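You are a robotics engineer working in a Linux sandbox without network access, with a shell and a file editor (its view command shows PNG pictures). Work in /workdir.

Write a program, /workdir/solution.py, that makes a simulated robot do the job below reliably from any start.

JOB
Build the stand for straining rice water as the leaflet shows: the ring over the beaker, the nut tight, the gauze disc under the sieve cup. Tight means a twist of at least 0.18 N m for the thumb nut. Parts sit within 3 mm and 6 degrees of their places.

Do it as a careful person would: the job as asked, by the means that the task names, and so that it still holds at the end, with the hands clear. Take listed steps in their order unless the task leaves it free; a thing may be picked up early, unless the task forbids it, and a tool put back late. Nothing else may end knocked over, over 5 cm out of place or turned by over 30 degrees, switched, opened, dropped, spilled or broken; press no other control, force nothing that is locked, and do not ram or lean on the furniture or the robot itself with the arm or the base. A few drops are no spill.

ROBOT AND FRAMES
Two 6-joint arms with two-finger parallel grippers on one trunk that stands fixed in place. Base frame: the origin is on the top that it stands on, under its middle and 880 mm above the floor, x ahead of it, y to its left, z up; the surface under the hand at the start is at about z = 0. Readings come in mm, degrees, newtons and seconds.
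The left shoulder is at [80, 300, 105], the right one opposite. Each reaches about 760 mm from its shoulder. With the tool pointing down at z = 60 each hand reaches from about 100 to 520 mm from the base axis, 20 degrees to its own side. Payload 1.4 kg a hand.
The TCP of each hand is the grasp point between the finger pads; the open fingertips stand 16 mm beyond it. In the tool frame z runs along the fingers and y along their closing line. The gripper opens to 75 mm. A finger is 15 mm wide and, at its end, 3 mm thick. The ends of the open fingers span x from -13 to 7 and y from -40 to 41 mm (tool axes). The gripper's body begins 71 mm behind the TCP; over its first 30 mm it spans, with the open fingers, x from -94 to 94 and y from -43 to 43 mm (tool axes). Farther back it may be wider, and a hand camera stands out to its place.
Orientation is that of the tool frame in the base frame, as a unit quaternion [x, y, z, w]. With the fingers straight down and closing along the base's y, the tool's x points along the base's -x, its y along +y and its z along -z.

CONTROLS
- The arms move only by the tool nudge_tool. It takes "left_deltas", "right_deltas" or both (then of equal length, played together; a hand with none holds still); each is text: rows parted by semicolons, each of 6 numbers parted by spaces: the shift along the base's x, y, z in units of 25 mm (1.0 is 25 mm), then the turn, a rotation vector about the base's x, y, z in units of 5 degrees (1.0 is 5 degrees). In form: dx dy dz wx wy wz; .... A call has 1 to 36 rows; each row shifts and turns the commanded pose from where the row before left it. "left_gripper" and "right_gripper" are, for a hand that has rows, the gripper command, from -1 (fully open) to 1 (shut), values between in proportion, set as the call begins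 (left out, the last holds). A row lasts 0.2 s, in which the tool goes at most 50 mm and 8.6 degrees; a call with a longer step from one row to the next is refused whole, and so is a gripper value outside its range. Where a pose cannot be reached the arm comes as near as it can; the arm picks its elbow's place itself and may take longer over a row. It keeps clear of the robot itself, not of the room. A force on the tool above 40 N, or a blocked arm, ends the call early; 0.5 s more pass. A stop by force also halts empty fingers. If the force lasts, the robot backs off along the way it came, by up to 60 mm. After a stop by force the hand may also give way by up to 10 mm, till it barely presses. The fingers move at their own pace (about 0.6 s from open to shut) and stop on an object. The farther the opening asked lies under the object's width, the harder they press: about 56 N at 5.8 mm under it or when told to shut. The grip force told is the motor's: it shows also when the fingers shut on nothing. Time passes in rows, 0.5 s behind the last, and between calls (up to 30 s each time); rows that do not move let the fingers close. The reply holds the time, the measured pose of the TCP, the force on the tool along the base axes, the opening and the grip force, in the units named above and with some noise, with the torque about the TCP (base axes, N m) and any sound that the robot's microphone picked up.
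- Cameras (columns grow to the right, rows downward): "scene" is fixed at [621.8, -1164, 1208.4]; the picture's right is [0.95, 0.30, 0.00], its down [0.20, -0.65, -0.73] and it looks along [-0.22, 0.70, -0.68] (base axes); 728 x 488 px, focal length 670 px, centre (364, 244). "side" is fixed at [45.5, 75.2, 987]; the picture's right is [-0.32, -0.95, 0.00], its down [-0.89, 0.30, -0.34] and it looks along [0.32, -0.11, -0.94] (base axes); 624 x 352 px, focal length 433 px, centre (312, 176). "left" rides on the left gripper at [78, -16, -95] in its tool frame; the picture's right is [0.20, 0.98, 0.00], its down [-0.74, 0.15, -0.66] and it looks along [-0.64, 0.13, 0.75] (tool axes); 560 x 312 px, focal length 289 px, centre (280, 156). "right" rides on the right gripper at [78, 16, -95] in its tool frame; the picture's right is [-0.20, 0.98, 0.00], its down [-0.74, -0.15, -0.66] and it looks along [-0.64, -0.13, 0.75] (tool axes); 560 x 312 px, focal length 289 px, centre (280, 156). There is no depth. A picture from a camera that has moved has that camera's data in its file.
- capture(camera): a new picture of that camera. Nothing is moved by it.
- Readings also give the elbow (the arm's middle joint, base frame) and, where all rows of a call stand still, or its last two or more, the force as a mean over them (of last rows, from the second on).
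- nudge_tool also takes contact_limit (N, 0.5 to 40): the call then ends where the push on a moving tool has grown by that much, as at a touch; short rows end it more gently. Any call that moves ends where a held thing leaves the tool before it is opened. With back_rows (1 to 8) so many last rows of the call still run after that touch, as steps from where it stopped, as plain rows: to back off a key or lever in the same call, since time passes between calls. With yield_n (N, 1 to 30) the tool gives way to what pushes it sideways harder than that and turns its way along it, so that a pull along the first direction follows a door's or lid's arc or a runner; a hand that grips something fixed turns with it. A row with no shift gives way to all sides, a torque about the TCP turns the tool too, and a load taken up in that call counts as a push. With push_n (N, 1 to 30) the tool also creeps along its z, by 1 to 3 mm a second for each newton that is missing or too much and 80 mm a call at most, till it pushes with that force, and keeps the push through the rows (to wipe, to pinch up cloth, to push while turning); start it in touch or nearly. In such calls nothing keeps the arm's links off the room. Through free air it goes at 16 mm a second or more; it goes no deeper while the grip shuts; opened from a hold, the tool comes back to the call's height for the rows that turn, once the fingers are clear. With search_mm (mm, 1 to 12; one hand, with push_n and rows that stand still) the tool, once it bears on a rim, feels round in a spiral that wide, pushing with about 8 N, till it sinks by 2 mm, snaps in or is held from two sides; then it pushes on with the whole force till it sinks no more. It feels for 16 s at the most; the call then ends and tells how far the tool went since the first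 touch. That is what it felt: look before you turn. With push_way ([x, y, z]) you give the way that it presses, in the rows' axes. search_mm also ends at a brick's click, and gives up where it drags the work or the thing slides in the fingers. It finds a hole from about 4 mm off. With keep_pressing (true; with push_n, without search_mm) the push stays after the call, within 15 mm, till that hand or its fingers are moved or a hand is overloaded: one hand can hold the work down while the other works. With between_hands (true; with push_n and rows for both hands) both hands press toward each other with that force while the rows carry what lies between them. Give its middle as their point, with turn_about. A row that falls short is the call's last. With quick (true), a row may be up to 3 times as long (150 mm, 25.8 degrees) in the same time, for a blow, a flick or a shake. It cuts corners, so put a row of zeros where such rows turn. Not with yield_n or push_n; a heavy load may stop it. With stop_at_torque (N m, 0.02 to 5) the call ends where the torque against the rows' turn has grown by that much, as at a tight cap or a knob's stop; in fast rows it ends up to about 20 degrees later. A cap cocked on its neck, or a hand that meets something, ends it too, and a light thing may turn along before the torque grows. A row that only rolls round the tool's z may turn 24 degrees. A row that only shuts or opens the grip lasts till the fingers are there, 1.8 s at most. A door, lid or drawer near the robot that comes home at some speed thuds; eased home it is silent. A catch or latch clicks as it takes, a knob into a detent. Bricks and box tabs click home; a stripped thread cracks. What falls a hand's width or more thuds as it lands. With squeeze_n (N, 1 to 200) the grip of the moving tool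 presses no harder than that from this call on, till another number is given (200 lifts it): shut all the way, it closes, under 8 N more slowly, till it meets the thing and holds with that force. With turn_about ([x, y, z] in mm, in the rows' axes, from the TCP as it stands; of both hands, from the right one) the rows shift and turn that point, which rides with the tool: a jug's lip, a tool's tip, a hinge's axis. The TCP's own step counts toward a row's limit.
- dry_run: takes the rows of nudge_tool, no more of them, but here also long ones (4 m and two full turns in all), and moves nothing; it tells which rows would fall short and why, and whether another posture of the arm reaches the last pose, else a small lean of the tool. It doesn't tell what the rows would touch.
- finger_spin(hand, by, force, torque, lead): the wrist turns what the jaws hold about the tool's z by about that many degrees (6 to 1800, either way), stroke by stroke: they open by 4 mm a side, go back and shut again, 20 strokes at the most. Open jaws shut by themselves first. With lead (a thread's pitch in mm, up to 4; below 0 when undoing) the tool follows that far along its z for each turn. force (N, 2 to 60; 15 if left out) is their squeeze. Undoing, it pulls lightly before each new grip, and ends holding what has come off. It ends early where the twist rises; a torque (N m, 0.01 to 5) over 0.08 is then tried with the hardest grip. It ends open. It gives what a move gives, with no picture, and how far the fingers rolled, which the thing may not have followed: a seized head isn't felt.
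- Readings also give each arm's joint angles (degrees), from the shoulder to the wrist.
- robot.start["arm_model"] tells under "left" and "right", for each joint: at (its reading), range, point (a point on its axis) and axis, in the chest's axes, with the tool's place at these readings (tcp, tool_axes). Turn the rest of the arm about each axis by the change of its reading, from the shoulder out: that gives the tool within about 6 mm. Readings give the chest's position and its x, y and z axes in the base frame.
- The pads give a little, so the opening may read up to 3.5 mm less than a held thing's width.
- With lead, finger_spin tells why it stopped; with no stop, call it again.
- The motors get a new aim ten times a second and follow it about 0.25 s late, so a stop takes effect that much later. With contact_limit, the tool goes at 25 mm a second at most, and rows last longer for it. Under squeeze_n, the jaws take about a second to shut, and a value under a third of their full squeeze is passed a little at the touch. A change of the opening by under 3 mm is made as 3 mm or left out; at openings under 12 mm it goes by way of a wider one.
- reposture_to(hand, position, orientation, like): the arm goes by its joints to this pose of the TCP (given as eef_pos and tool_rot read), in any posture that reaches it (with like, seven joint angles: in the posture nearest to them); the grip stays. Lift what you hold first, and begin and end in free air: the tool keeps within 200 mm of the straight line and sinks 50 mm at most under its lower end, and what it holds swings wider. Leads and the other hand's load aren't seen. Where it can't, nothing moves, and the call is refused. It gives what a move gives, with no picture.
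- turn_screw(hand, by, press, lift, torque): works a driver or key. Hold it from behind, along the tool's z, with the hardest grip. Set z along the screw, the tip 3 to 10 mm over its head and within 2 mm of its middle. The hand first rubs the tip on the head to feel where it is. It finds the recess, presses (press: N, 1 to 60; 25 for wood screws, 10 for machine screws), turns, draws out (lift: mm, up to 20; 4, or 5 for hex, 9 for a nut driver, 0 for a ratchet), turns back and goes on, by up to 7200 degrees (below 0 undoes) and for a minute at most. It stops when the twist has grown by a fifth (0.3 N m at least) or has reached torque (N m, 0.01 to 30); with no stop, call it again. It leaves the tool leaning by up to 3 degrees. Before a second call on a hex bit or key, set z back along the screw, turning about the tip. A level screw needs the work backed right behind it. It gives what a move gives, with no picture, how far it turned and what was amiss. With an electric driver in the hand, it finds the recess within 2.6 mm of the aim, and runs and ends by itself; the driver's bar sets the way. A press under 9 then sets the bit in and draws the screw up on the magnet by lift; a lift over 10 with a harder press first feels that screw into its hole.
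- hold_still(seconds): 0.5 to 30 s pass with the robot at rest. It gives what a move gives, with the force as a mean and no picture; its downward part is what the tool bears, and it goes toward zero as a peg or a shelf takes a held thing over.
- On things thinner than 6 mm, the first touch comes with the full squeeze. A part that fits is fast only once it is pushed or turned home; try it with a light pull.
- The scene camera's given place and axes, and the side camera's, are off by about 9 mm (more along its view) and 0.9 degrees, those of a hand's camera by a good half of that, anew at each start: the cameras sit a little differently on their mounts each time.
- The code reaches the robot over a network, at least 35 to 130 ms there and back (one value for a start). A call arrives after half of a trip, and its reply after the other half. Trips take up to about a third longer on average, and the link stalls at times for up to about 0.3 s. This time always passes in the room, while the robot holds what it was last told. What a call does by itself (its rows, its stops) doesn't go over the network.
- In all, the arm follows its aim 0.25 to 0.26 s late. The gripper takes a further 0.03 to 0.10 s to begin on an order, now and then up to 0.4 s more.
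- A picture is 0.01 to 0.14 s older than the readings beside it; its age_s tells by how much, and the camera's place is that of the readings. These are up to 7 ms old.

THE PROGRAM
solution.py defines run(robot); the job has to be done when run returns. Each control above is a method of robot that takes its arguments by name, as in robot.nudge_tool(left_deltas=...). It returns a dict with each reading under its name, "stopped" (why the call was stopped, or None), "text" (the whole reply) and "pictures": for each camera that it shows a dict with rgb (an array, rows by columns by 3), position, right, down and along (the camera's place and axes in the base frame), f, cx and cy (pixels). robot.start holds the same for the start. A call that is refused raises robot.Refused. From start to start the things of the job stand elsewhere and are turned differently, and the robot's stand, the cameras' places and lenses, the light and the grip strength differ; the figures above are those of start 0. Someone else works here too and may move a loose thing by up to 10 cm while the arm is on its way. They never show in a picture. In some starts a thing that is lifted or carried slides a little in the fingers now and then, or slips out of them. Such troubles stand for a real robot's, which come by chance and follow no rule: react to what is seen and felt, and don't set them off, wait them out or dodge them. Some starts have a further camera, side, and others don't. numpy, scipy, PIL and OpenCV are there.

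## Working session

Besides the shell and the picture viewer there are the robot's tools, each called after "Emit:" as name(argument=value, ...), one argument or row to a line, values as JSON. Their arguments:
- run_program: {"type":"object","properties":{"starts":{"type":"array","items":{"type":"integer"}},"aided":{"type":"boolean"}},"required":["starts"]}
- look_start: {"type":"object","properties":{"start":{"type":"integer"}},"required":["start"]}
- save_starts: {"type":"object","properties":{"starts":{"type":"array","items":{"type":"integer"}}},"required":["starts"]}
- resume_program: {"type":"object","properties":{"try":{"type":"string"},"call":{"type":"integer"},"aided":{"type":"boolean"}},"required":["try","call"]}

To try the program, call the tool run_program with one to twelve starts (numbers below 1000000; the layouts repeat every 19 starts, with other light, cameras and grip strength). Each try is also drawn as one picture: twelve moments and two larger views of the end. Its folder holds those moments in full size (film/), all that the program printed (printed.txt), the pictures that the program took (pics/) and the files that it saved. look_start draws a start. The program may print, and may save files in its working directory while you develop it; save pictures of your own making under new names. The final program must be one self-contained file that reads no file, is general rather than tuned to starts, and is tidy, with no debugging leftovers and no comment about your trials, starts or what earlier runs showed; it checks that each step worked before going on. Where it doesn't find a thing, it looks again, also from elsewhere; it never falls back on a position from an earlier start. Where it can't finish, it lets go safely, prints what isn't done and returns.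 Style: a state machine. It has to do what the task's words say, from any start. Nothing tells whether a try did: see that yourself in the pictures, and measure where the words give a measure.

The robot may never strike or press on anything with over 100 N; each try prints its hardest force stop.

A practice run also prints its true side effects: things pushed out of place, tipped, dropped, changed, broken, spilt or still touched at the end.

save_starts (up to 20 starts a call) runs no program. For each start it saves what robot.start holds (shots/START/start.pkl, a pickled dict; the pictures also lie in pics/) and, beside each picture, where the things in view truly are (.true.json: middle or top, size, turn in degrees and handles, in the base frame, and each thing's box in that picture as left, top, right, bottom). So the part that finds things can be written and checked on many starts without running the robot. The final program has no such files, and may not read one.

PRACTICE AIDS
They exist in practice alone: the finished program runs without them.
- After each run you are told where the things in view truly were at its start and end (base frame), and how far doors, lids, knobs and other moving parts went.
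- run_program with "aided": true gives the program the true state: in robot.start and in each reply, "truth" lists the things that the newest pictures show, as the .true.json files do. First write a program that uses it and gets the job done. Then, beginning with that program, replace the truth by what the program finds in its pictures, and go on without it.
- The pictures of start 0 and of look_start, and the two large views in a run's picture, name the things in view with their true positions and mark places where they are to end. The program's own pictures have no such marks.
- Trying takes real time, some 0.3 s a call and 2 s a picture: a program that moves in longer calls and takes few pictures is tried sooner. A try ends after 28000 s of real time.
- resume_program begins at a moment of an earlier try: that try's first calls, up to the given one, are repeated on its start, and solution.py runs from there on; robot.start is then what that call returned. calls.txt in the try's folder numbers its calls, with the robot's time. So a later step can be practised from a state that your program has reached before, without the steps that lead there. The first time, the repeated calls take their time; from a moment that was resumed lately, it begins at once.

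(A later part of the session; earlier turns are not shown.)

```bash
cd /workdir; ls; wc -l src/*; cat src/70_job*
```

```text
L
S
build.py
dev
pics
runs
shots
solution.py
src
start0
tools_sum.py
v
   232 src/10_geometry.py
   218 src/20_things.py
   239 src/30_arm.py
   165 src/40_view.py
   406 src/45_eyes.py
   299 src/50_plan.py
   228 src/60_move.py
   519 src/70_job.py
  2306 total


# --------------------------------------------------------------------------------------------------------- job

SNUG, TIGHT = .18, .42      # N m as the motors tell it, which is up to 0.15 more than the nut gets
ALLOWED = (3, 3, 6, 6)      # faults of a part on its place
LIMITS = (2.8, 2.5, 5, 4)   # faults at which it is put anew
TALLEST = 90                # how high a loose part may stand
PATIENCE = 10               # setbacks with one part before it is given up


def within(*tolerances):
    """Weights for a miss of a pose: mm along the three axes, then degrees about them."""
    return np.diag(1 / np.array(tolerances, float))


class Job:
    """The state machine. Each state is a method that returns the next state, or None at the end."""

    def __init__(self, robot):
        self.robot = robot
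        self.arms = {hand: Arm(hand, robot.start) for hand in HANDS}
        self.belief = Belief(self.arms, robot.start)
        self.eyes = Eyes(robot, self.arms, self.belief)
        self.planner = Planner(self.arms, self.belief, self.eyes)
        self.mover = Mover(robot, self.arms, self.belief, self.planner)
        self.todo, self.plan, self.cameras = list(PARTS), None, HANDS
        self.name = self.todo[0]        # the part in turn
        self.setbacks, self.failed_holds, self.eyepoints, self.nut_heights = 0, [], [], []
        self.fumbles = 0        # setbacks with the present hold
        self.free_level = 0     # the height at which the held part is clear of where it lay

    def run(self, state):
        while state:
            try:
                state = state()
            except (Setback, self.robot.Refused) as trouble:
                print(f'{self.name}: {trouble}')
                self.setbacks += 1
                state = self.recover if self.setbacks <= PATIENCE + 2 else self.abandon

    # ------------------------------------------------------------------------------------------------ helpers

    def seat(self, name):
        """Where a part belongs, on the thing under it as that stands now."""
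        part = PARTS[name]
        seat = self.belief.pose(part.base) @ pose(part.seat)
        square = part.base in FIXTURES or len(PARTS[part.base].headings) > 0
        return seat @ yawed(wrap(heading(seat), 90) * square - heading(seat))

    def ahead(self, name):
        """The places of the parts that are still to be put on before this one."""
        seats = {}
        for other in self.todo[:self.todo.index(name)]:
            with self.belief.supposing(seats):
                seats[other] = self.seat(other)
        return seats

    def shut_in(self, name):
        """Whether a part would be hard to get at once those before it are in place."""
        if name not in self.todo[1:] or name not in self.belief or PARTS[name].base in self.todo:
            return False
        now = self.planner.taking(name)[1].min()
        with self.belief.supposing(self.ahead(name)):
            return self.planner.taking(name)[1].min() > now + 2

    def faults(self, name):
        """By how much a part is off its place: sideways and in height in mm, in lean and in turn in degrees."""
        T = inverse(self.seat(name)) @ self.belief.pose(name)
        turned = min((abs(wrap(heading(T) - way)) for way in PARTS[name].headings), default=0)
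        return np.array([norm(place(T, PARTS[name].mesh.centre[2] * Z)[:2]), abs(T[2, 3]), tilt(T), turned])

    def goal(self):
        return self.seat(self.name) @ yawed(self.plan.spin) if self.plan.stop is None else self.plan.stop

    def misfit(self):
        """The step from the present part's goal to where it is."""
        return gap(self.goal(), self.belief.pose(self.name))

    def tool_for(self, T):
        return T @ inverse(self.belief.values[self.name])

    def key(self):
        """The point of the held part that meets its guide first, in the tool's frame."""
        return place(self.belief.values[self.name], PARTS[self.name].key * Z)

    def park(self, *hands):
        """Draws hands back to their sides; one that finds no way is tried again after the other."""
        for hand in hands * 2:
            joints = self.planner.resting(hand)
            if abs(joints - self.belief.joints(hand)).max() > 5:
                self.mover.visit(hand, [joints])

    def unsettle(self, spread):
        """Allows for small shifts of what has been built so far, and for the post's play in its socket."""
        built = [name for name in PARTS if name not in self.todo]
        for name in built:
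            self.belief.widen(name, spread * np.array([1, 1, .6, 1, 1, 1.5]) * (.4 if name == 'post' else 1))
        self.belief.sway([name for name in built if name != 'beaker'], place(self.seat('post'), 20 * Z), spread)

    def gripping(self):
        width = self.plan.grip.width
        return max(width - 5, .5) < self.arms[self.plan.hand].width < width + 5

    def over_place(self):
        """Whether the part in turn is on or over its place."""
        T = inverse(self.seat(self.name)) @ self.belief.pose(self.name)
        return norm(T[:2, 3]) < 12 and T[2, 3] > -6 and tilt(T) < 25

    def watch(self):
        """Makes sure that the part is still in the hand, and finds how it lies there."""
        self.unsettle(.15)
        if not self.gripping():
            raise Setback('no longer in the hand')
        if self.eyes.look(self.cameras, self.name) is False and self.fumbles <= 2:
            raise Setback('not seen in the hand')
        if len(PARTS[self.name].headings) == 4:     # the pads turn a square part square to themselves
            held = self.belief.values[self.name]
            self.belief.values[self.name] = held @ yawed(wrap(bearing(inverse(held)), 90))

    def missing(self):
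        return [name for name in PARTS if name not in self.belief]

    def views(self, targets, count):
        """Moves the cameras to one view of the target points after another, and yields the hand for each."""
        for hand in (HANDS if targets[:, 1].mean() > 0 else HANDS[::-1]) * count:
            with self.planner.keeping_above(TALLEST if self.missing() else 0):
                self.park(OTHER[hand])
                postures = self.planner.viewpoints(hand, targets, (190, 240, 290), [self.name], tried=self.eyepoints)
                arrived = self.mover.visit(hand, postures)
            if arrived:
                self.eyepoints.append(origin(self.belief.camera(hand)[0]))
                yield hand

    def sighted(self):
        """The cameras that see the part in turn, if need be from elsewhere."""
        name = self.name
        if self.eyes.look(self.cameras, name):
            return self.cameras
        targets = place(self.belief.pose(name), PARTS[name].mesh.samples[:24])
        return next(([hand] for hand in self.views(targets, 2) if self.eyes.look([hand], name)), [])

    def examine(self, kept, leaning):
        """Finds the part in turn anew, in kept pictures and from two more sides."""
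        name, T = self.name, self.belief.pose(self.name)
        self.belief.forget(name)
        for hand in itertools.islice(self.views(place(T, PARTS[name].mesh.samples[:24]), 2), 2):
            self.eyes.look([hand])
            kept.append(self.eyes.keep(hand))
        self.eyes.search(kept, name, origin(T), [T], leaning=leaning)

    # ------------------------------------------------------------------------------------------------- states

    def survey(self):
        """Looks at the board from both sides, and finds it and the parts."""
        found, stations = [], ((235, 215, 36, 12), (200, 230, 40, 20), (260, 260, 55, 15), (240, 150, 25, 15))
        for attempt, (x, y, yaw, pitch) in enumerate(stations):
            lost = [hand for hand in HANDS if hand not in found]
            for hand in lost:
                self.mover.command(hand, pose((x, y * SIDE[hand], 175), aim(-yaw * SIDE[hand], pitch)))
            for hand in lost:
                self.eyes.capture(hand)
                if not attempt:
                    self.eyes.find_fingers(hand)
            for hand in lost + lost[:-1]:
                if hand not in found and self.eyes.find_board(hand, 60 if found else 192):
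                    found.append(hand)
        if not found:
            print('the parts board is not found')
            return self.report
        for name in PARTS:
            self.eyes.search(found, name)
        if not self.missing() and origin(self.belief.pose('nut'))[0] > 130:     # too far off to tell how it lies
            self.name = 'nut'
            self.examine([self.eyes.keep(hand) for hand in found], False)
        return self.seek if self.missing() else self.choose

    def choose(self):
        """Decides how the part in turn is taken and put."""
        name = self.name = 'nut' if self.shut_in('nut') else self.todo[0]
        self.setbacks += .25
        if self.setbacks > PATIENCE:
            return self.withdraw
        if name not in self.belief:
            return self.seek
        if PARTS[name].threaded and self.nut_heights and self.over_place():
            self.mover.reach(self.plan.hand, backed(self.nut_start()[0], 6))
            return self.stroke
        if self.over_place() and (self.faults(name) < LIMITS).all() and not PARTS[name].threaded:
            return self.advance
        try:
            self.plan = self.planner.plan(name, self.seat(name), None, self.failed_holds, self.ahead(name))
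        except Setback:
            self.belief.forget(name)
            raise
        return self.approach

    def seek(self):
        """Looks for the missing parts at one spot after another. One that was lost may now lean on something."""
        name, seat, kept = self.name, self.seat(self.name), []
        lost = self.plan is not None and name not in self.belief
        spots = [(-110, 140), (40, 160), (-110, -140), (100, -100), (-220, 110), (-220, -100), (-40, 0), (110, 60)]
        spots = [np.r_[spot, 20] for spot in spots] + [origin(seat) + PARTS[name].entry * Z]
        if lost:
            spots.sort(key=lambda spot: norm(spot[:2] - origin(self.belief.pose(self.plan.hand))[:2]))
        for spot in spots:
            for hand in self.views(circle(50, 0, 12) + spot, 1):
                self.eyes.look([hand])
                kept.append(self.eyes.keep(hand))
                for part in self.missing():
                    self.eyes.search([hand], part, hints=[seat] * (part == name))
                if lost and name not in self.belief and len(kept) > 1:
                    self.eyes.search(kept[-3:], name, hints=[seat], least=.8, leaning=True)
                if lost and name in self.belief:
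                    self.examine(kept[-1:], True)
                if not self.missing():
                    return self.choose
        if name in self.belief:
            return self.choose
        self.setbacks += PATIENCE // 2
        raise Setback('not found')

    def approach(self):
        """Brings the open hand before the part in two steps, and makes sure at each that the part still lies there."""
        name, hand, belief, mover = self.name, self.plan.hand, self.belief, self.mover
        self.park(OTHER[hand])
        planned = belief.pose(name)
        if norm(gap(belief.pose(hand), planned @ self.plan.hold)[:3]) > 140:
            postures, margins = self.planner.solve(hand, backed(planned @ self.plan.hold, np.c_[[120, 100, 80]]))
            if mover.visit(hand, postures[margins > 3]) and self.eyes.look([hand], name) is False:
                belief.forget(name)
        if name in belief and norm(gap(planned, belief.pose(name))[:3]) < 10:
            mover.reach(hand, backed(belief.pose(name) @ self.plan.hold, 40))
            if self.eyes.look([hand], name) is False:
                belief.forget(name)
            else:
                self.eyes.doubt([hand], name)
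        if name not in belief or (norm(gap(planned, belief.pose(name)).reshape(2, 3)) > (6, 8)).any():
            return self.choose
        return self.grasp

    def grasp(self):
        name, plan, belief, mover = self.name, self.plan, self.belief, self.mover
        hand = plan.hand
        mover.jaws(hand, plan.grip.opening)
        for height, weights in ((16, within(2.5, 2.5, 4, 2.5, 2.5, 2.5)), (0, within(1.3, 1.3, 2, 2, 2, 2))):
            goal = backed(belief.pose(name) @ plan.hold, height)
            mover.line(hand, goal)
            mover.trim(hand, goal, (0, 0, 10), weights, 6)
            if height and self.eyes.look([hand], name) is False:
                raise Setback('lost from sight')
        mover.jaws(hand, 0, PARTS[name].squeeze)
        belief.attach(name, hand)
        self.fumbles, self.free_level = 0, origin(belief.pose(name))[2] + PARTS[name].draw
        if not self.gripping():
            raise Setback('missed')
        return self.lift

    def lift(self):
        name, hand = self.name, self.plan.hand
        level = origin(self.seat(name))[2] + PARTS[name].stages[0] if self.over_place() else self.free_level
        rise = level - origin(self.belief.pose(name))[2]
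        if rise > 4:
            self.mover.line(hand, raised(self.belief.pose(hand), rise), free=False)
        self.cameras = [hand]
        self.watch()
        return self.carry

    def carry(self):
        """Brings the part over its place, and the other hand's camera to where it sees that from the side."""
        name, hand, part = self.name, self.plan.hand, PARTS[self.name]
        held = replace(self.plan, hold=inverse(self.belief.values[name]))
        aside = self.setbacks > PATIENCE or self.fumbles > 2
        self.plan = self.planner.plan(name, self.seat(name), held, (), self.ahead(name), aside)
        self.park(OTHER[hand])
        goal = self.goal()
        if self.plan.stop is not None:
            self.mover.reach(hand, self.tool_for(raised(goal, 30)), 16)
            return self.set_down
        self.mover.reach(hand, self.tool_for(raised(goal, part.stages[0])), 16)
        mouth = place(goal, (part.entry + part.key) * Z)
        targets = mouth + np.vstack([circle(min(part.mesh.radius, 30), z, 8) for z in (-12, 0, 12, 24)])
        if name == 'cup':
            targets = np.vstack([targets, place(raised(goal, part.stages[-1]), CUP_HANDLE[1])])
        sight = mouth - origin(self.belief.camera(hand)[0])
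        pressing = self.planner.solve(hand, self.tool_for(raised(goal, -12)))[0]
        postures = self.planner.viewpoints(OTHER[hand], targets, (190, 230, 280, 340), (name, part.base), sight,
                                           self.eyepoints, [pressing])
        if self.mover.visit(OTHER[hand], postures):
            self.cameras = [OTHER[hand], hand]
            self.eyepoints.append(origin(self.belief.camera(OTHER[hand])[0]))
        return self.align

    def set_down(self):
        """Stands the part on the board, to take it again in a better way."""
        hand, mover = self.plan.hand, self.mover
        self.watch()
        goal = self.tool_for(raised(self.goal(), 8))
        mover.line(hand, goal, 4)
        mover.trim(hand, goal, self.key(), within(6, 6, 4, 1.5, 1.5, 4))
        mover.dip(hand, self.key(), self.misfit()[2] + 3, 1)
        return self.release

    def align(self):
        """Lowers the part stage by stage, and lines it up so that a dip takes it into its guide."""
        hand, part, mover = self.plan.hand, PARTS[self.name], self.mover
        stages = list(part.stages[1:])
        for _ in range(10):
            self.watch()
            if (norm(gap(self.plan.hold, inverse(self.belief.values[self.name])).reshape(2, 3)) > 7).any():
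                raise Setback('slid in the fingers')
            key, arc = self.key(), mover.arc(hand, self.key())
            goal = self.tool_for(raised(self.goal(), stages[0]))
            goal = pose((arc + Z) * (part.entry - part.stages[-1])) @ goal
            weights = within(part.slack, part.slack, 3, 2, 2, 2.5)
            weights[:2, 2] = arc[:2] / part.slack
            miss = mover.miss(hand, goal, key)
            if len(stages) == 1 and abs(weights @ miss).max() < 1:
                break
            if abs(miss[2]) > 8:
                mover.line(hand, raised(goal, 2), 4)
            if len(stages) > 1:
                stages.pop(0)
                mover.trim(hand, goal, key, within(2, 2, 4, 3, 3, 3), 3)
            else:
                mover.trim(hand, goal, key, np.diag([1.8, 1.8, 1.15, 1.4, 1.4, 1.3]) @ weights)
        return self.insert

    def insert(self):
        """Lowers the part into its guide and presses it home."""
        hand, part, mover = self.plan.hand, PARTS[self.name], self.mover
        key, goal = self.key(), self.tool_for(self.goal())

        def height():
            return -mover.miss(hand, goal, key)[2]
        mover.dip(hand, key, height() - part.entry + 4, part.push)
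        if part.threaded:
            self.watch()
            if self.misfit()[2] > part.entry - 3.5:
                mover.feel_in(hand, 4)
                self.unsettle(.5)
                self.watch()
            if norm(self.misfit()[:2]) > 2.5 or self.misfit()[2] > part.entry - 3.5:
                raise Setback('not on the stud')
            return self.screw
        if height() > part.entry - 2:
            mover.press(hand, key, part.push, 2)
        while 2.5 < height() < part.entry - 1:
            before = height()
            mover.line(hand, raised(goal, max(before - 14, -1)), 3, free=False)
            if before - height() < 2:
                break
        mover.press(hand, key, part.push)
        self.unsettle(.5)
        self.watch()
        before = np.inf
        for wiggle in (.3, .5, .5, .5, .5):
            if not 2 < self.misfit()[2] < before - .7:
                break
            before = self.misfit()[2] if wiggle > .3 else np.inf
            mover.press(hand, self.key(), part.push * 1.5, part.push * wiggle)
            self.watch()
        if self.misfit()[2] > part.entry / 2:
            raise Setback('does not go in')
        return self.release if part.base in ('foot', 'post') else self.centre

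    def centre(self):
        """Uses the play of a part in its guide to bring it over the beaker, as the stand leans a little."""
        hand = self.plan.hand
        way = (origin(self.seat('beaker')) - origin(self.goal())) * [1, 1, 0]
        shift = unit(way) * min(norm(way) + .5, 1.8) - self.misfit()[:3] * [1, 1, 0] + Z / 2
        self.mover.trim(hand, pose(shift) @ self.belief.pose(hand), self.key(), within(.6, .6, 1, 1.5, 1.5, 1.5), 2)
        return self.release

    def screw(self):
        """Starts the nut on its thread with the grip that carried it."""
        name, hand, belief = self.name, self.plan.hand, self.belief
        self.park(OTHER[hand])
        self.cameras, self.nut_heights = [hand], [self.misfit()[2]]
        belief.detach(name)
        turns = self.planner.sweep(name, hand, self.plan.grip, pose(-origin(belief.pose(name))) @ belief.pose(hand))
        self.spin(min(turns, default=-15), 2)
        return self.stroke

    def spin(self, angle, force):
        """Turns the gripped nut briskly; tells whether it went freely."""
        hand, centre = self.plan.hand, origin(self.belief.pose(self.name))
        try:
            self.mover.swing(hand, centre, angle, free=False, force=force, stop_at_torque=.15)
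        except Resistance:
            return False
        return self.arms[hand].wrench[5] < SNUG

    def nut_start(self):
        """The tool pose from which the hand can turn the nut farthest, and the bearing at which that turn ends."""
        hold = self.plan.grip.hold(0, 45)
        turns = self.planner.sweep(self.name, self.plan.hand, self.plan.grip, hold)
        if len(turns) < 5:
            raise Setback('no room to turn it')
        return yawed(turns[-1], origin(self.belief.pose(self.name))) @ hold, turns[0]

    def regrip(self, squeeze):
        """Lets go of the nut and takes it again as far back as the hand can; gives the turn that it has before it."""
        name, hand, belief, mover = self.name, self.plan.hand, self.belief, self.mover
        (start, end), centre = self.nut_start(), origin(belief.pose(name))
        mover.jaws(hand, self.plan.grip.opening)
        mover.swing(hand, centre, bearing(start) - bearing(belief.pose(hand)), raised(start, 2), 12)
        belief.reset(name, raised(self.seat(name), self.misfit()[2]), [.4, .4, .7, 1, 1, 0])
        if not self.eyes.look([hand], name) or norm(self.misfit()[:2]) > 4:
            belief.forget(name)
            raise Setback('not seen on the stud')
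        self.nut_heights.append(self.misfit()[2])
        if len(self.nut_heights) > 10 and self.nut_heights[-11] - self.nut_heights[-1] < 1:
            raise Setback('does not run down the thread')
        start = pose(origin(belief.pose(name)) - centre) @ start
        mover.trim(hand, start, (0, 0, 10), within(1.3, 1.3, 1.7, 3, 3, 4), 6)
        mover.jaws(hand, 0, squeeze)
        if not self.gripping():
            raise Setback('missed on the stud')
        return end - bearing(belief.pose(hand))

    def stroke(self):
        """Runs the nut down by one sweep of the hand."""
        return self.stroke if self.spin(self.regrip(PARTS[self.name].squeeze), 1) else self.tighten

    def tighten(self):
        """Turns the nut on in short steps with a hard grip, till the twist shows that it is tight."""
        hand, arm = self.plan.hand, self.arms[self.plan.hand]
        for _ in range(int(-self.regrip(56) / 7)):
            self.mover.swing(hand, origin(self.belief.pose(self.name)), -7, pace=3, free=False)
            if arm.wrench[5] > TIGHT:
                return self.release
        return self.tighten if arm.wrench[5] > SNUG else self.stroke

    def let_go(self):
        """Opens the fingers and draws the hand back."""
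        hand, mover = self.plan.hand, self.mover
        if self.name in self.belief.holders:
            self.belief.detach(self.name)
        mover.jaws(hand, self.plan.grip.opening)
        mover.line(hand, backed(self.belief.pose(hand), 35), free=False)
        mover.jaws(hand, WIDEST)

    def release(self):
        self.let_go()
        return self.check if self.setbacks <= PATIENCE else self.withdraw

    def check(self):
        """Sees whether the part has stayed where it was put."""
        name = self.name
        self.unsettle(.5)
        cameras = self.sighted()
        if not cameras:
            self.belief.forget(name)
            raise Setback('not seen where it was put')
        if self.misfit()[2] > 2:
            self.eyes.adopt(cameras, name, [(T, [1, 1, 1, 2, 2, 3], 1) for T in (self.belief.pose(name), self.goal())])
        if self.plan.stop is not None:
            return self.choose
        if name == 'cup' and self.eyes.handle_areas(cameras, [0]) < 250:
            for hand in self.views(place(self.belief.pose(name), CUP_HANDLE[1]), 1):
                self.eyes.look([hand], name)
        if (self.faults(name) > LIMITS).any():
            raise Setback('does not sit right')
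        return self.advance

    def advance(self):
        """Goes on to the next part."""
        self.eyes.loose.discard(self.name)
        self.todo.remove(self.name)
        self.setbacks, self.failed_holds, self.eyepoints, self.plan = 0, [], [], None
        self.park(*HANDS)
        return self.choose if self.todo else self.review

    def recover(self):
        """After a setback, goes on with the part if it is still held, and else frees the hand and looks for it anew."""
        name = self.name
        if name in self.belief.holders:
            if self.gripping():
                self.fumbles += 1
                return self.lift
            self.belief.forget(name)
        if self.plan:
            self.failed_holds.append(self.plan.hold)
            if self.arms[self.plan.hand].width < WIDEST - 5:
                self.let_go()
        if name not in self.todo or self.setbacks > PATIENCE:
            return self.withdraw
        return self.choose if name in self.belief else self.seek

    def review(self):
        """Looks the finished stand over with the hands off it; what has shifted counts as not done."""
        self.unsettle(.7)
        for hand in self.views(place(self.belief.pose('post'), grid((-40, 40), (-140, 20), (0, 100, 200))), 1):
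            self.eyes.look([hand])
        self.todo = [name for name in PARTS if (self.faults(name) > ALLOWED).any()]
        return self.withdraw

    def withdraw(self):
        self.park(*HANDS)
        return self.report

    def abandon(self):
        """The last resort: lowers a hand that holds something till it touches, lets go and lifts the hands."""
        for hand in HANDS:
            deltas, gripper = hand + '_deltas', hand + '_gripper'
            if hand in self.belief.holders.values():
                self.robot.nudge_tool(**{deltas: '; '.join(['0 0 -.3 0 0 0'] * 36)}, contact_limit=8)
            self.robot.nudge_tool(**{deltas: '0 0 0 0 0 0', gripper: -1})
            self.robot.nudge_tool(**{deltas: '; '.join(['0 0 .5 0 0 0'] * 6)})
        return self.report

    def report(self):
        print('Not done: ' + ', '.join(self.todo) if self.todo else 'The stand is built.')


def run(robot):
    job = Job(robot)
    job.run(job.survey)
```

```bash
cd /workdir; cat src/45_eyes.py
```

```text
def foremost(found, count):
    """The poses with the best scores, from pairs of both."""
    found = sorted(found, key=lambda guess: -guess[0])
    return [T for score, T in found[:count] if score > max(.1, found[0][0] / 2)]


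class Eyes:
    """Takes pictures with the hand cameras and brings the belief into line with them."""

    def __init__(self, robot, arms, belief):
        self.robot, self.arms, self.belief = robot, arms, belief
        self.gains = {hand: np.ones(3) for hand in HANDS}
        self.views = {}
        self.loose = set(PARTS)

    def capture(self, hand):
        view = View(self.robot.capture(camera=hand)['pictures'][hand], self.gains[hand])
        self.belief.drift(hand)
        self.views[hand] = view
        return view

    def view(self, camera):
        """A hand's newest picture, with the camera's place as it is now believed; or a picture that was kept."""
        if isinstance(camera, View):
            return camera
        view = self.views[camera]
        view.pose, view.sensitivity = self.belief.camera(camera)
        return view

    def keep(self, hand):
        """A hand's newest picture, for use after the hand has moved on."""
        view = copy.copy(self.view(hand))
        view.sensitivity, view.screens = 0, self.meshes()[hand]
        return view

    def bodies(self, *without, clear=False):
        return [body for name, bodies in self.meshes(clear).items() if name not in without for body in bodies]

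    def meshes(self, clear=False):
        """All that hides other things, by name, with its pose; if asked, also what only veils them."""
        found = {name: [(thing.mesh, self.belief.pose(name))] for name, thing in THINGS.items()
                 if name in self.belief and (clear or thing.lines is None)}
        for hand, arm in self.arms.items():
            tool = self.belief.pose(hand)
            found[hand] = [(finger_mesh(round(arm.width)), tool), (PALM, tool)]
        return found

    def measure(self, hands, names, spacing):
        """For each camera and body: outline points, and their sensitivity to the belief's variables."""
        meshes, bodies, traces = self.meshes(), self.bodies(), []
        for view in map(self.view, hands):
            for name in names:
                T, body = self.belief.body(name)
                thing = THINGS.get(name) or Thing(meshes[name][0][0], 'dark', [])
                if not view.may_show(thing.mesh, T):
                    continue
                eye = place(inverse(T), origin(view.pose))
                edges = [(*thing.mesh.outline(eye), thing.colour if thing.lines is None else 'clear')]
                if thing.lines is not None:
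                    starts, ends = thing.lines[:, thing.facing(eye)]
                    edges.append((starts, ends, np.zeros(len(starts), bool), thing.colour))
                span = thing.mesh.radius * view.focal / norm(thing.mesh.centre - eye)
                for starts, ends, outer, colour in edges:
                    step = spacing * np.clip(span / 50, .5, 1.5) * (1.5 if colour == 'clear' else 1)
                    points, pixels, normals, outer = view.trace(place(T, starts), place(T, ends), outer, bodies, step)
                    if len(points):
                        slopes = view.slopes(points, normals) @ (body - view.sensitivity)
                        traces.append((view, (pixels, normals, outer, colour), slopes))
        return traces

    def fit(self, hands, names, most=48):
        """Iterated Kalman update from the outlines of the named bodies; gives how well they match, from 0 to 1."""
        belief = self.belief
        spreads, directions = np.linalg.eigh(belief.covariance)
        root = directions * np.sqrt(np.maximum(spreads, 0))
        total, reach, rounds = np.zeros(belief.size), None, 2
        while rounds:
            traces = self.measure(hands, names, 4 if reach and reach < 10 else 7)
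            if sum(len(slopes) for _, _, slopes in traces) < 8:
                return 0
            slopes = np.vstack([slopes for _, _, slopes in traces]) @ root
            reach = reach or int(np.clip(3.5 * np.percentile(norm(slopes), 90), 4, most))
            offsets, weights = map(np.vstack, zip(*[view.matches(*trace, reach) for view, trace, _ in traces]))
            strengths, basis = np.linalg.eigh(slopes.T @ slopes)
            basis = basis[:, strengths > min(.1, strengths[-1] / 2)]
            scales = np.maximum(reach * np.array([.27, .18, .13, .09, .06]), .8)
            step, information = robust_fit(slopes @ basis, offsets, weights, -total @ basis,
                                           1 if reach <= 4 else min(reach ** 2 // 5 + 5, 300), scales)
            total += basis @ step
            belief.shift(root @ basis @ step)
            rounds -= reach <= 4
            reach = max(reach // 3, 4)
        shrink = root @ basis
        belief.covariance = belief.covariance - shrink @ (np.eye(len(step)) - np.linalg.inv(information)) @ shrink.T
        misses = offsets - (slopes @ basis @ step)[:, None]
        return (weights * np.exp(-.5 * misses ** 2)).max(1).mean()

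    def agreement(self, hands, name, least=.2):
        """Share of the visible surface of a part that shows its colour; None where too little of it is in view."""
        part, T = PARTS[name], self.belief.pose(name)
        points = place(T, part.mesh.samples if part.lines is None else part.lines[0])
        others, shares = self.bodies(name, clear=True), []
        for view in map(self.view, hands):
            pixels, tint = view.pixels(points), view.tint(part.colour)
            visible = view.holds(pixels) & (view.depths(others, pixels) > view.local(points)[:, 2] - 1)
            share = view.sample(tint, pixels[None])[0]
            if part.lines is not None:
                visible &= part.facing(place(inverse(T), origin(view.pose)), 0)
                share -= view.sample(tint, view.pixels(points + np.outer([-5, 5], T[:3, 2])[:, None])).mean(0)
            shares += list(share[visible])
        return np.mean(shares) if len(shares) > least * len(points) / (1 if part.lines is None else 2) else None

    def set_balance(self, hand):
        """Takes out the camera's colour cast, by the colour of the board."""
        view, points = self.view(hand), grid(range(-140, 141, 10), range(-200, 201, 10), [BOARD_TOP])
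        pixels = view.pixels(points)
        free = view.holds(pixels) & (view.depths(self.bodies(), pixels) > view.local(points)[:, 2] - 1)
        if free.sum() > 100:
            colours = view.sample(view.raw, pixels[None])[0][free] + 1
            self.gains[hand] = np.clip(BOARD_COLOUR / np.median(colours / colours[:, 1:2], 0), .8, 1.25)
            view.balance(self.gains[hand])

    def find_fingers(self, hand):
        """Finds how a camera sits on its hand, from the open fingers in its first and in its newest picture."""
        belief, views = self.belief, [View(self.robot.start['pictures'][hand]), self.views[hand]]
        before, fits = belief.save(), []
        for shift, order in itertools.product(grid((-8, 0, 8), (-4, 0, 4), (-10, 0, 10)), (views[::-1], views)):
            belief.restore(before)
            belief.values[hand, 'mount'] = pose(shift) @ belief.values[hand, 'mount']
            match = -norm(shift) / 300
            for view in order:
                self.views[hand] = view
                match += self.fit([hand], [hand])
            fits.append((match, belief.save()))
        belief.restore(max(fits, key=lambda fit: fit[0])[1])

    def find_board(self, hand, reach):
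        """Finds the board in a camera's newest picture, so far from where it is expected, first by its colours."""
        view, belief = self.views[hand], self.belief
        before, expected = belief.save(), origin(inverse(belief.values['base']))
        belief.reset('base', pose(), np.zeros(6))
        view.pose = belief.camera(hand)[0]
        shifts = np.arange(-reach, reach + 1, 12)
        boards = grid(shifts, shifts, [0], range(-10, 11, 5))
        boards = yawed(boards[:, 3], boards[:, :3] + expected)
        patches = [('slate', .5, grid((-135, -70, 70, 135), (-195, -90, 90, 195), [BOARD_TOP])),
                   ('slate', -.5, grid((-175, 175), (-140, 0, 140), [0])),
                   ('crimson', 1, place(FIXTURES['foot'].home, FIXTURES['foot'].mesh.samples[:32])),
                   ('green', .5, place(PARTS['cone'].home, PARTS['cone'].mesh.samples[:16])),
                   ('brown', .3, place(PARTS['post'].home, PARTS['post'].mesh.samples[:16]))]
        scores, fits = 0, []
        for colour, weight, points in patches:
            pixels = view.pixels(place(boards, points))
            scores += weight * (view.sample(view.tint(colour), pixels) * view.holds(pixels)).mean(1)
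        landmarks = [name for name, thing in THINGS.items() if thing.home is not None]
        for _ in range(6):
            board = boards[np.argmax(scores)]
            scores[norm(origin(boards) - origin(board)) < reach / 4] = -1
            belief.reset('base', inverse(board), [20, 20, 2, .1, .1, 3])
            with belief.supposing({name: PARTS[name].home for name in landmarks if name in PARTS}):
                self.fit([hand], landmarks, 60)
                self.set_balance(hand)
                fits.append((self.fit([hand], landmarks), belief.camera(hand)[0], self.gains[hand]))
            belief.restore(before)
        match, camera, self.gains[hand] = max(fits, key=lambda fit: fit[0])
        view.balance(self.gains[hand])
        if match < .35:
            return False
        belief.observe(hand, camera)
        self.fit([hand], list(FIXTURES))
        return True

    def colour_maps(self, hands, name):
        """For each picture: where it shows a part's colour that no other thing explains, and the others' depths."""
        part, maps = PARTS[name], []
        unlike = [other for other, thing in THINGS.items() if thing.colour != part.colour]
        for view in map(self.view, hands):
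            explained = np.float32(view.depth_map(self.bodies(name, *unlike)) < FAR)
            tint = view.tint(part.colour) * (1 - cv2.dilate(explained, np.ones((5, 5))))
            if part.lines is not None:
                tint = cv2.GaussianBlur(cv2.dilate(tint, np.ones((3, 3))), (0, 0), 1)
            maps.append((view, tint, view.depth_map(self.bodies(name, 'board'))))
        return maps

    @staticmethod
    def likely_spots(maps, part, near):
        """The spots on the top, the board and the foot near which a part's colour shows."""
        spots = grid(np.arange(-300, 180, 4), np.arange(-280, 300, 4), [0])
        spots = spots if near is None else spots[norm(spots[:, :2] - near[:2]) < 130]
        spots[:, 2] = BOARD_TOP * over_board(spots)
        spots[FIXTURES['foot'].bulk[0].distance(place(inverse(FIXTURES['foot'].home), spots)) <= 0, 2] += 14
        spots = spots[FIXTURES['holder'].bulk[0].distance(spots - origin(FIXTURES['holder'].home)) > 3]
        likely, levels = np.zeros(len(spots), bool), np.outer([min(part.mesh.centre[2], 20), part.mesh.centre[2] * 1.6], Z)
        for view, tint, _ in maps:
            pixels, haze = view.pixels(spots + levels[:, None]), cv2.blur(tint, (int(part.mesh.radius),) * 2)
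            likely |= (view.holds(pixels, -15) & (view.sample(haze, pixels) > .06)).any(0)
        return spots[likely]

    def relief(self, name):
        """Gives a function that tells how high the other things stand under points, leaving out what overhangs."""
        bodies = self.bodies(name, *HANDS, clear=True)
        quads = np.vstack([place(T, mesh.corners)[mesh.quads] for mesh, T in bodies if T[2, 3] < 80])
        heights = np.zeros((400, 400), np.float32)
        for quad in quads[np.argsort(quads[..., 2].mean(1))]:
            cv2.fillConvexPoly(heights, np.int32(quad[:, 1::-1] / 2 + 200), quad[:, 2].mean())
        return lambda points: heights[tuple(np.moveaxis(np.int32(points[..., :2] / 2 + 200).clip(0, 399), -1, 0))]

    def standing_out(self, maps, part, T, spots):
        """How much more a part's colour shows on it than round it, for a pose that is shifted to each of the spots."""
        inner, ways = place(T, part.mesh.samples[:48] if part.lines is None else part.lines[0][::3]), unit(circle(1, 0))
        halo = ways * ((place(T, part.mesh.corners) @ ways.T).max(0) + 9)[:, None] + Z * inner[:, 2].mean()
        return self.coverage(maps, spots, inner) - .6 * self.coverage(maps, spots, halo)

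    def guesses(self, hands, name, near):
        """For each way that a loose part can lie, the poses at which its colour is best matched."""
        part, maps, guesses = PARTS[name], self.colour_maps(hands, name), []
        spots = self.likely_spots(maps, part, near)
        for lies in map(part.lies, part.rests) if len(spots) else ():
            found = []
            for T in lies:
                scores = self.standing_out(maps, part, T, spots)
                for _ in range(1 if len(lies) > 1 else 4):
                    best = np.argmax(scores)
                    found.append((scores[best], pose(spots[best]) @ T))
                    scores[norm(spots - spots[best]) < (25 if part.lines is None else 7)] = -1
            guesses += foremost(found, 4 if part.mesh.radius > 30 else 24)
        return guesses

    def tumbles(self, hands, name, near):
        """For each rest, the best matched poses in which a fallen part leans from it or lies on other things."""
        part, maps, guesses = PARTS[name], self.colour_maps(hands, name), []
        spots, ground = self.likely_spots(maps, part, near)[::3] * [1, 1, 0], self.relief(name)

        def best(T, spots):
            points = place(T, part.mesh.samples)
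            spots = spots + (ground(spots[:, None] + points) - points[:, 2]).max(1)[:, None] * Z
            scores = self.standing_out(maps, part, T, spots)
            return scores.max(), spots[np.argmax(scores)], T

        for rest in part.rests if len(spots) else ():
            found = []
            for top in sorted((best(T, spots) for T in part.leanings(rest)), key=lambda guess: -guess[0])[:12]:
                for size in (12, 6):
                    steps = top[1] * [1, 1, 0] + size * grid((-.6, -.3, 0, .3, .6), (-.6, -.3, 0, .3, .6), [0])
                    leans = part.grounded(turn(size * np.vstack([np.eye(3), -np.eye(3), 0 * Z])) @ axes(top[2]))
                    top = max((best(T, steps) for T in leans), key=lambda guess: guess[0])
                found.append((top[0], pose(top[1]) @ top[2]))
            guesses += foremost(found, 8)
        return guesses

    @staticmethod
    def coverage(maps, spots, points):
        hits, seen = 0, len(points) / 4
        points = spots[:, None] + points
        for view, tint, depth in maps:
            pixels = view.pixels(points)
            visible = view.holds(pixels) & (view.sample(depth, pixels) > view.local(points)[..., 2] - 10)
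            hits, seen = hits + (view.sample(tint, pixels) * visible).sum(1), seen + visible.sum(1)
        return hits / seen

    def rate(self, hands, name):
        """Fits a part and tells how sure that is; from 1 on it counts as seen."""
        match, share = self.fit(hands, [name]), self.agreement(hands, name)
        least = {'pale': (.3, .25), 'line': (.245, .25), 'gold': (.3, .3)}.get(PARTS[name].colour, (.33, .5))
        return 0 if share is None else min(match / least[0], 1.5 * share / least[1]) * min(share / least[1], 1)

    def adopt(self, hands, name, trials, least=1):
        """Tries poses for a part, each with a spread and a favour, and keeps the one that explains most, if any fits."""
        belief, top = self.belief, 0
        before = best = belief.save()
        for T, spread, favour in trials:
            belief.restore(before)
            belief.reset(name, T, spread)
            rating = self.rate(hands, name)
            if rating > max(least / favour, min(least, 1)):
                length = sum(len(slopes) for _, _, slopes in self.measure(hands, [name], 4))
                score = rating * length ** .6 * favour * (1 if tilt(T) < 45 else .87)
                if score > top:
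                    top, best = score, belief.save()
        belief.restore(best)
        return best is not before

    def search(self, hands, name, near=None, hints=(), least=1, leaning=False):
        """Looks for a part all over the pictures, or near a point; if asked, also leaning on something."""
        part = PARTS[name]
        trials = [(T, [3, 3, 6, 6, 6, 8], 1.1) for T in hints]
        trials += [(part.home, [1.5, 1.5, .5, 1, 1, 3], 1.3)] * (part.home is not None)
        for rank, T in enumerate(self.guesses(hands, name, near)):
            trials.append((T, [4, 4, .4, .4, .4, 8], 1))
            if hints and rank < 3:
                trials.append((raised(T, 4), [4, 4, 4, 12, 12, 8], .8))
            middle = place(T, part.mesh.centre)
            if tilt(T) < 45 and over_board(middle, part.mesh.radius) and not over_board(middle, -15):
                outward = np.sign(middle) * np.eye(3)[np.argmax(abs(middle[:2]) - BOARD_HALF)]
                overhanging = pose((*origin(T)[:2], BOARD_TOP), turn(15 * np.cross(Z, outward)) @ axes(T))
                trials.append((overhanging, [6, 6, 5, 8, 8, 8], .9))
        if leaning:
            askew = [moved(T, np.r_[5 * Z, lean]) for T in hints for lean in circle(18, 0, 6)]
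            trials += [(T, [6, 6, 6, 9, 9, 9], .92) for T in askew + self.tumbles(hands, name, near)]
        found = self.adopt(hands, name, trials, least)
        if found and leaning:       # it may as well lie the other way round, or farther along its axis
            T, middle = self.belief.pose(name), part.mesh.centre[2] * Z
            others = T @ pose(middle, turn(180 * np.array([0 * Z, X, Y]))) @ pose(-middle)
            others = others[:, None] @ pose(np.outer([0, -.4, -.2, .2, .4], middle))
            self.adopt(hands, name, [(T, [3, 3, 3, 4, 4, 4], 1 if i < 5 else .9)
                                     for i, T in enumerate(others.reshape(-1, 4, 4))], least)
        if found:
            self.belief.values[name] = part.rolled(self.belief.values[name])
        if found and name == 'cup':
            self.find_handle(hands)
        return found

    def doubt(self, hands, name):
        """Tries whether a part is better explained by lying in another way."""
        before, T = self.belief.save(), self.belief.pose(name)
        self.search(hands, name, origin(T), [T], 1.25)
        if tilt(inverse(T) @ self.belief.pose(name)) < 10:
            self.belief.restore(before)

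    def handle_areas(self, hands, angles):
        """For each turn of the cup, how much more yellow than other colours its handle would cover, in square mm."""
        T, areas = self.belief.pose('cup'), np.zeros(len(angles))
        handles = place(T @ yawed(angles), CUP_HANDLE.reshape(-1, 3))
        for view in map(self.view, hands):
            body = cv2.dilate(np.float32(view.depth_map([(CUP_BODY, T)]) < FAR), np.ones((5, 5)))
            votes = (2 * view.tint('yellow') - 1) * (1 - body)
            others = cv2.erode(view.depth_map(self.bodies('cup', *FIXTURES)), np.ones((5, 5)))
            for i, (pixels, depths) in enumerate(zip(view.pixels(handles), view.local(handles)[..., 2])):
                if depths.min() > 20:
                    outline = cv2.convexHull(np.int32(pixels * 16))
                    covered = cv2.fillConvexPoly(np.zeros(votes.shape, np.uint8), outline, 1, shift=4) > 0
                    areas[i] += votes[covered & (others > depths.max())].sum() * (depths.mean() / view.focal) ** 2
        return areas

    def find_handle(self, hands):
        """Turns the cup's model to where its handle is; a small turn has to suit both the colour and the outline."""
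        belief, angles = self.belief, wrap(np.arange(0, 360, 1.5))
        areas = self.handle_areas(hands, angles)
        gains = areas - areas[0] - np.where(abs(angles) < 15, 25, 350)
        if gains.max() > 0:
            before, angle = belief.save(), angles[np.argmax(gains)]
            needed = 1.03 * self.fit(hands, ['cup']) if abs(angle) < 15 else 0
            belief.restore(before)
            belief.values['cup'] = belief.values['cup'] @ yawed(angle)
            belief.widen('cup', 2 * np.r_[0, 0, 0, belief.values['cup'][:3, 2]])
            if self.fit(hands, ['cup']) < needed:
                belief.restore(before)

    def track(self, hands, name, spreads):
        """Follows a known part, trying ever wider spreads; the belief changes only where it is seen."""
        belief, top = self.belief, .75
        before = best = belief.save()
        for spread in spreads:
            belief.restore(before)
            belief.widen(name, spread)
            rating = self.rate(hands, name)
            if rating > top:
                top, best = rating * 1.15, belief.save()
            if rating > 1.3:
                break
        belief.restore(best)
        return best is not before

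    def follow(self, hands, name):
        """Finds a known part again: near where it was, or else farther off or swung round between the pads."""
        if name not in self.belief.holders:
            return self.track(hands, name, ([.7, .7, .2, .3, .3, 1], [3, 3, 2, 3, 3, 5])) or self.search(hands, name)
        swings = pose(10 * Z, turn(np.outer([-45, -30, -15, 15, 30, 45], Y))) @ pose(-10 * Z)
        return (self.track(hands, name, ([.4, .4, .4, .7, .7, .7], [3, 1, 3, 3, 8, 3], [8, 2, 8, 6, 20, 6]))
                or self.adopt(hands, name, [(T, [6, 2, 6, 4, 8, 4], 1) for T in swings @ self.belief.values[name]]))

    def register(self, hand):
        """Fits a camera to all that stands free; where that goes badly, it tries with more doubt of the arm."""
        belief = self.belief
        names = [name for name in THINGS if name in belief and name not in belief.holders]
        before = belief.save()
        match = self.fit([hand], names)
        if match < .4:
            first = belief.save()
            belief.restore(before)
            belief.widen((hand, 'offset'), [.7, .5, .7, 1, 1, 1])
            if self.fit([hand], names, 60) < max(match + .1, .33):
                belief.restore(first)

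    def look(self, hands, focus=None):
        """Takes pictures and updates the cameras and the parts.

        Tells whether the part in focus is seen, or None if its place is hidden.
        """
        belief = self.belief
        free = [name for name in PARTS if name in belief and name in self.loose and name not in belief.holders]
        for name in free:
            belief.widen(name, [.2, .2, .05, .05, .05, .3])
        for hand in hands:
            self.capture(hand)
            self.register(hand)
        for name in free:
            share = self.agreement(hands, name, .6)
            if name != focus and share is not None and share < .1:
                self.search(hands, name, origin(belief.pose(name)), least=1.4)
        seen = self.follow(hands, focus) if focus in belief and self.agreement(hands, focus) is not None else None
        if 'cup' in belief and (self.agreement(hands, 'cup') or 0) > .5:
            self.find_handle(hands)
        return seen
```

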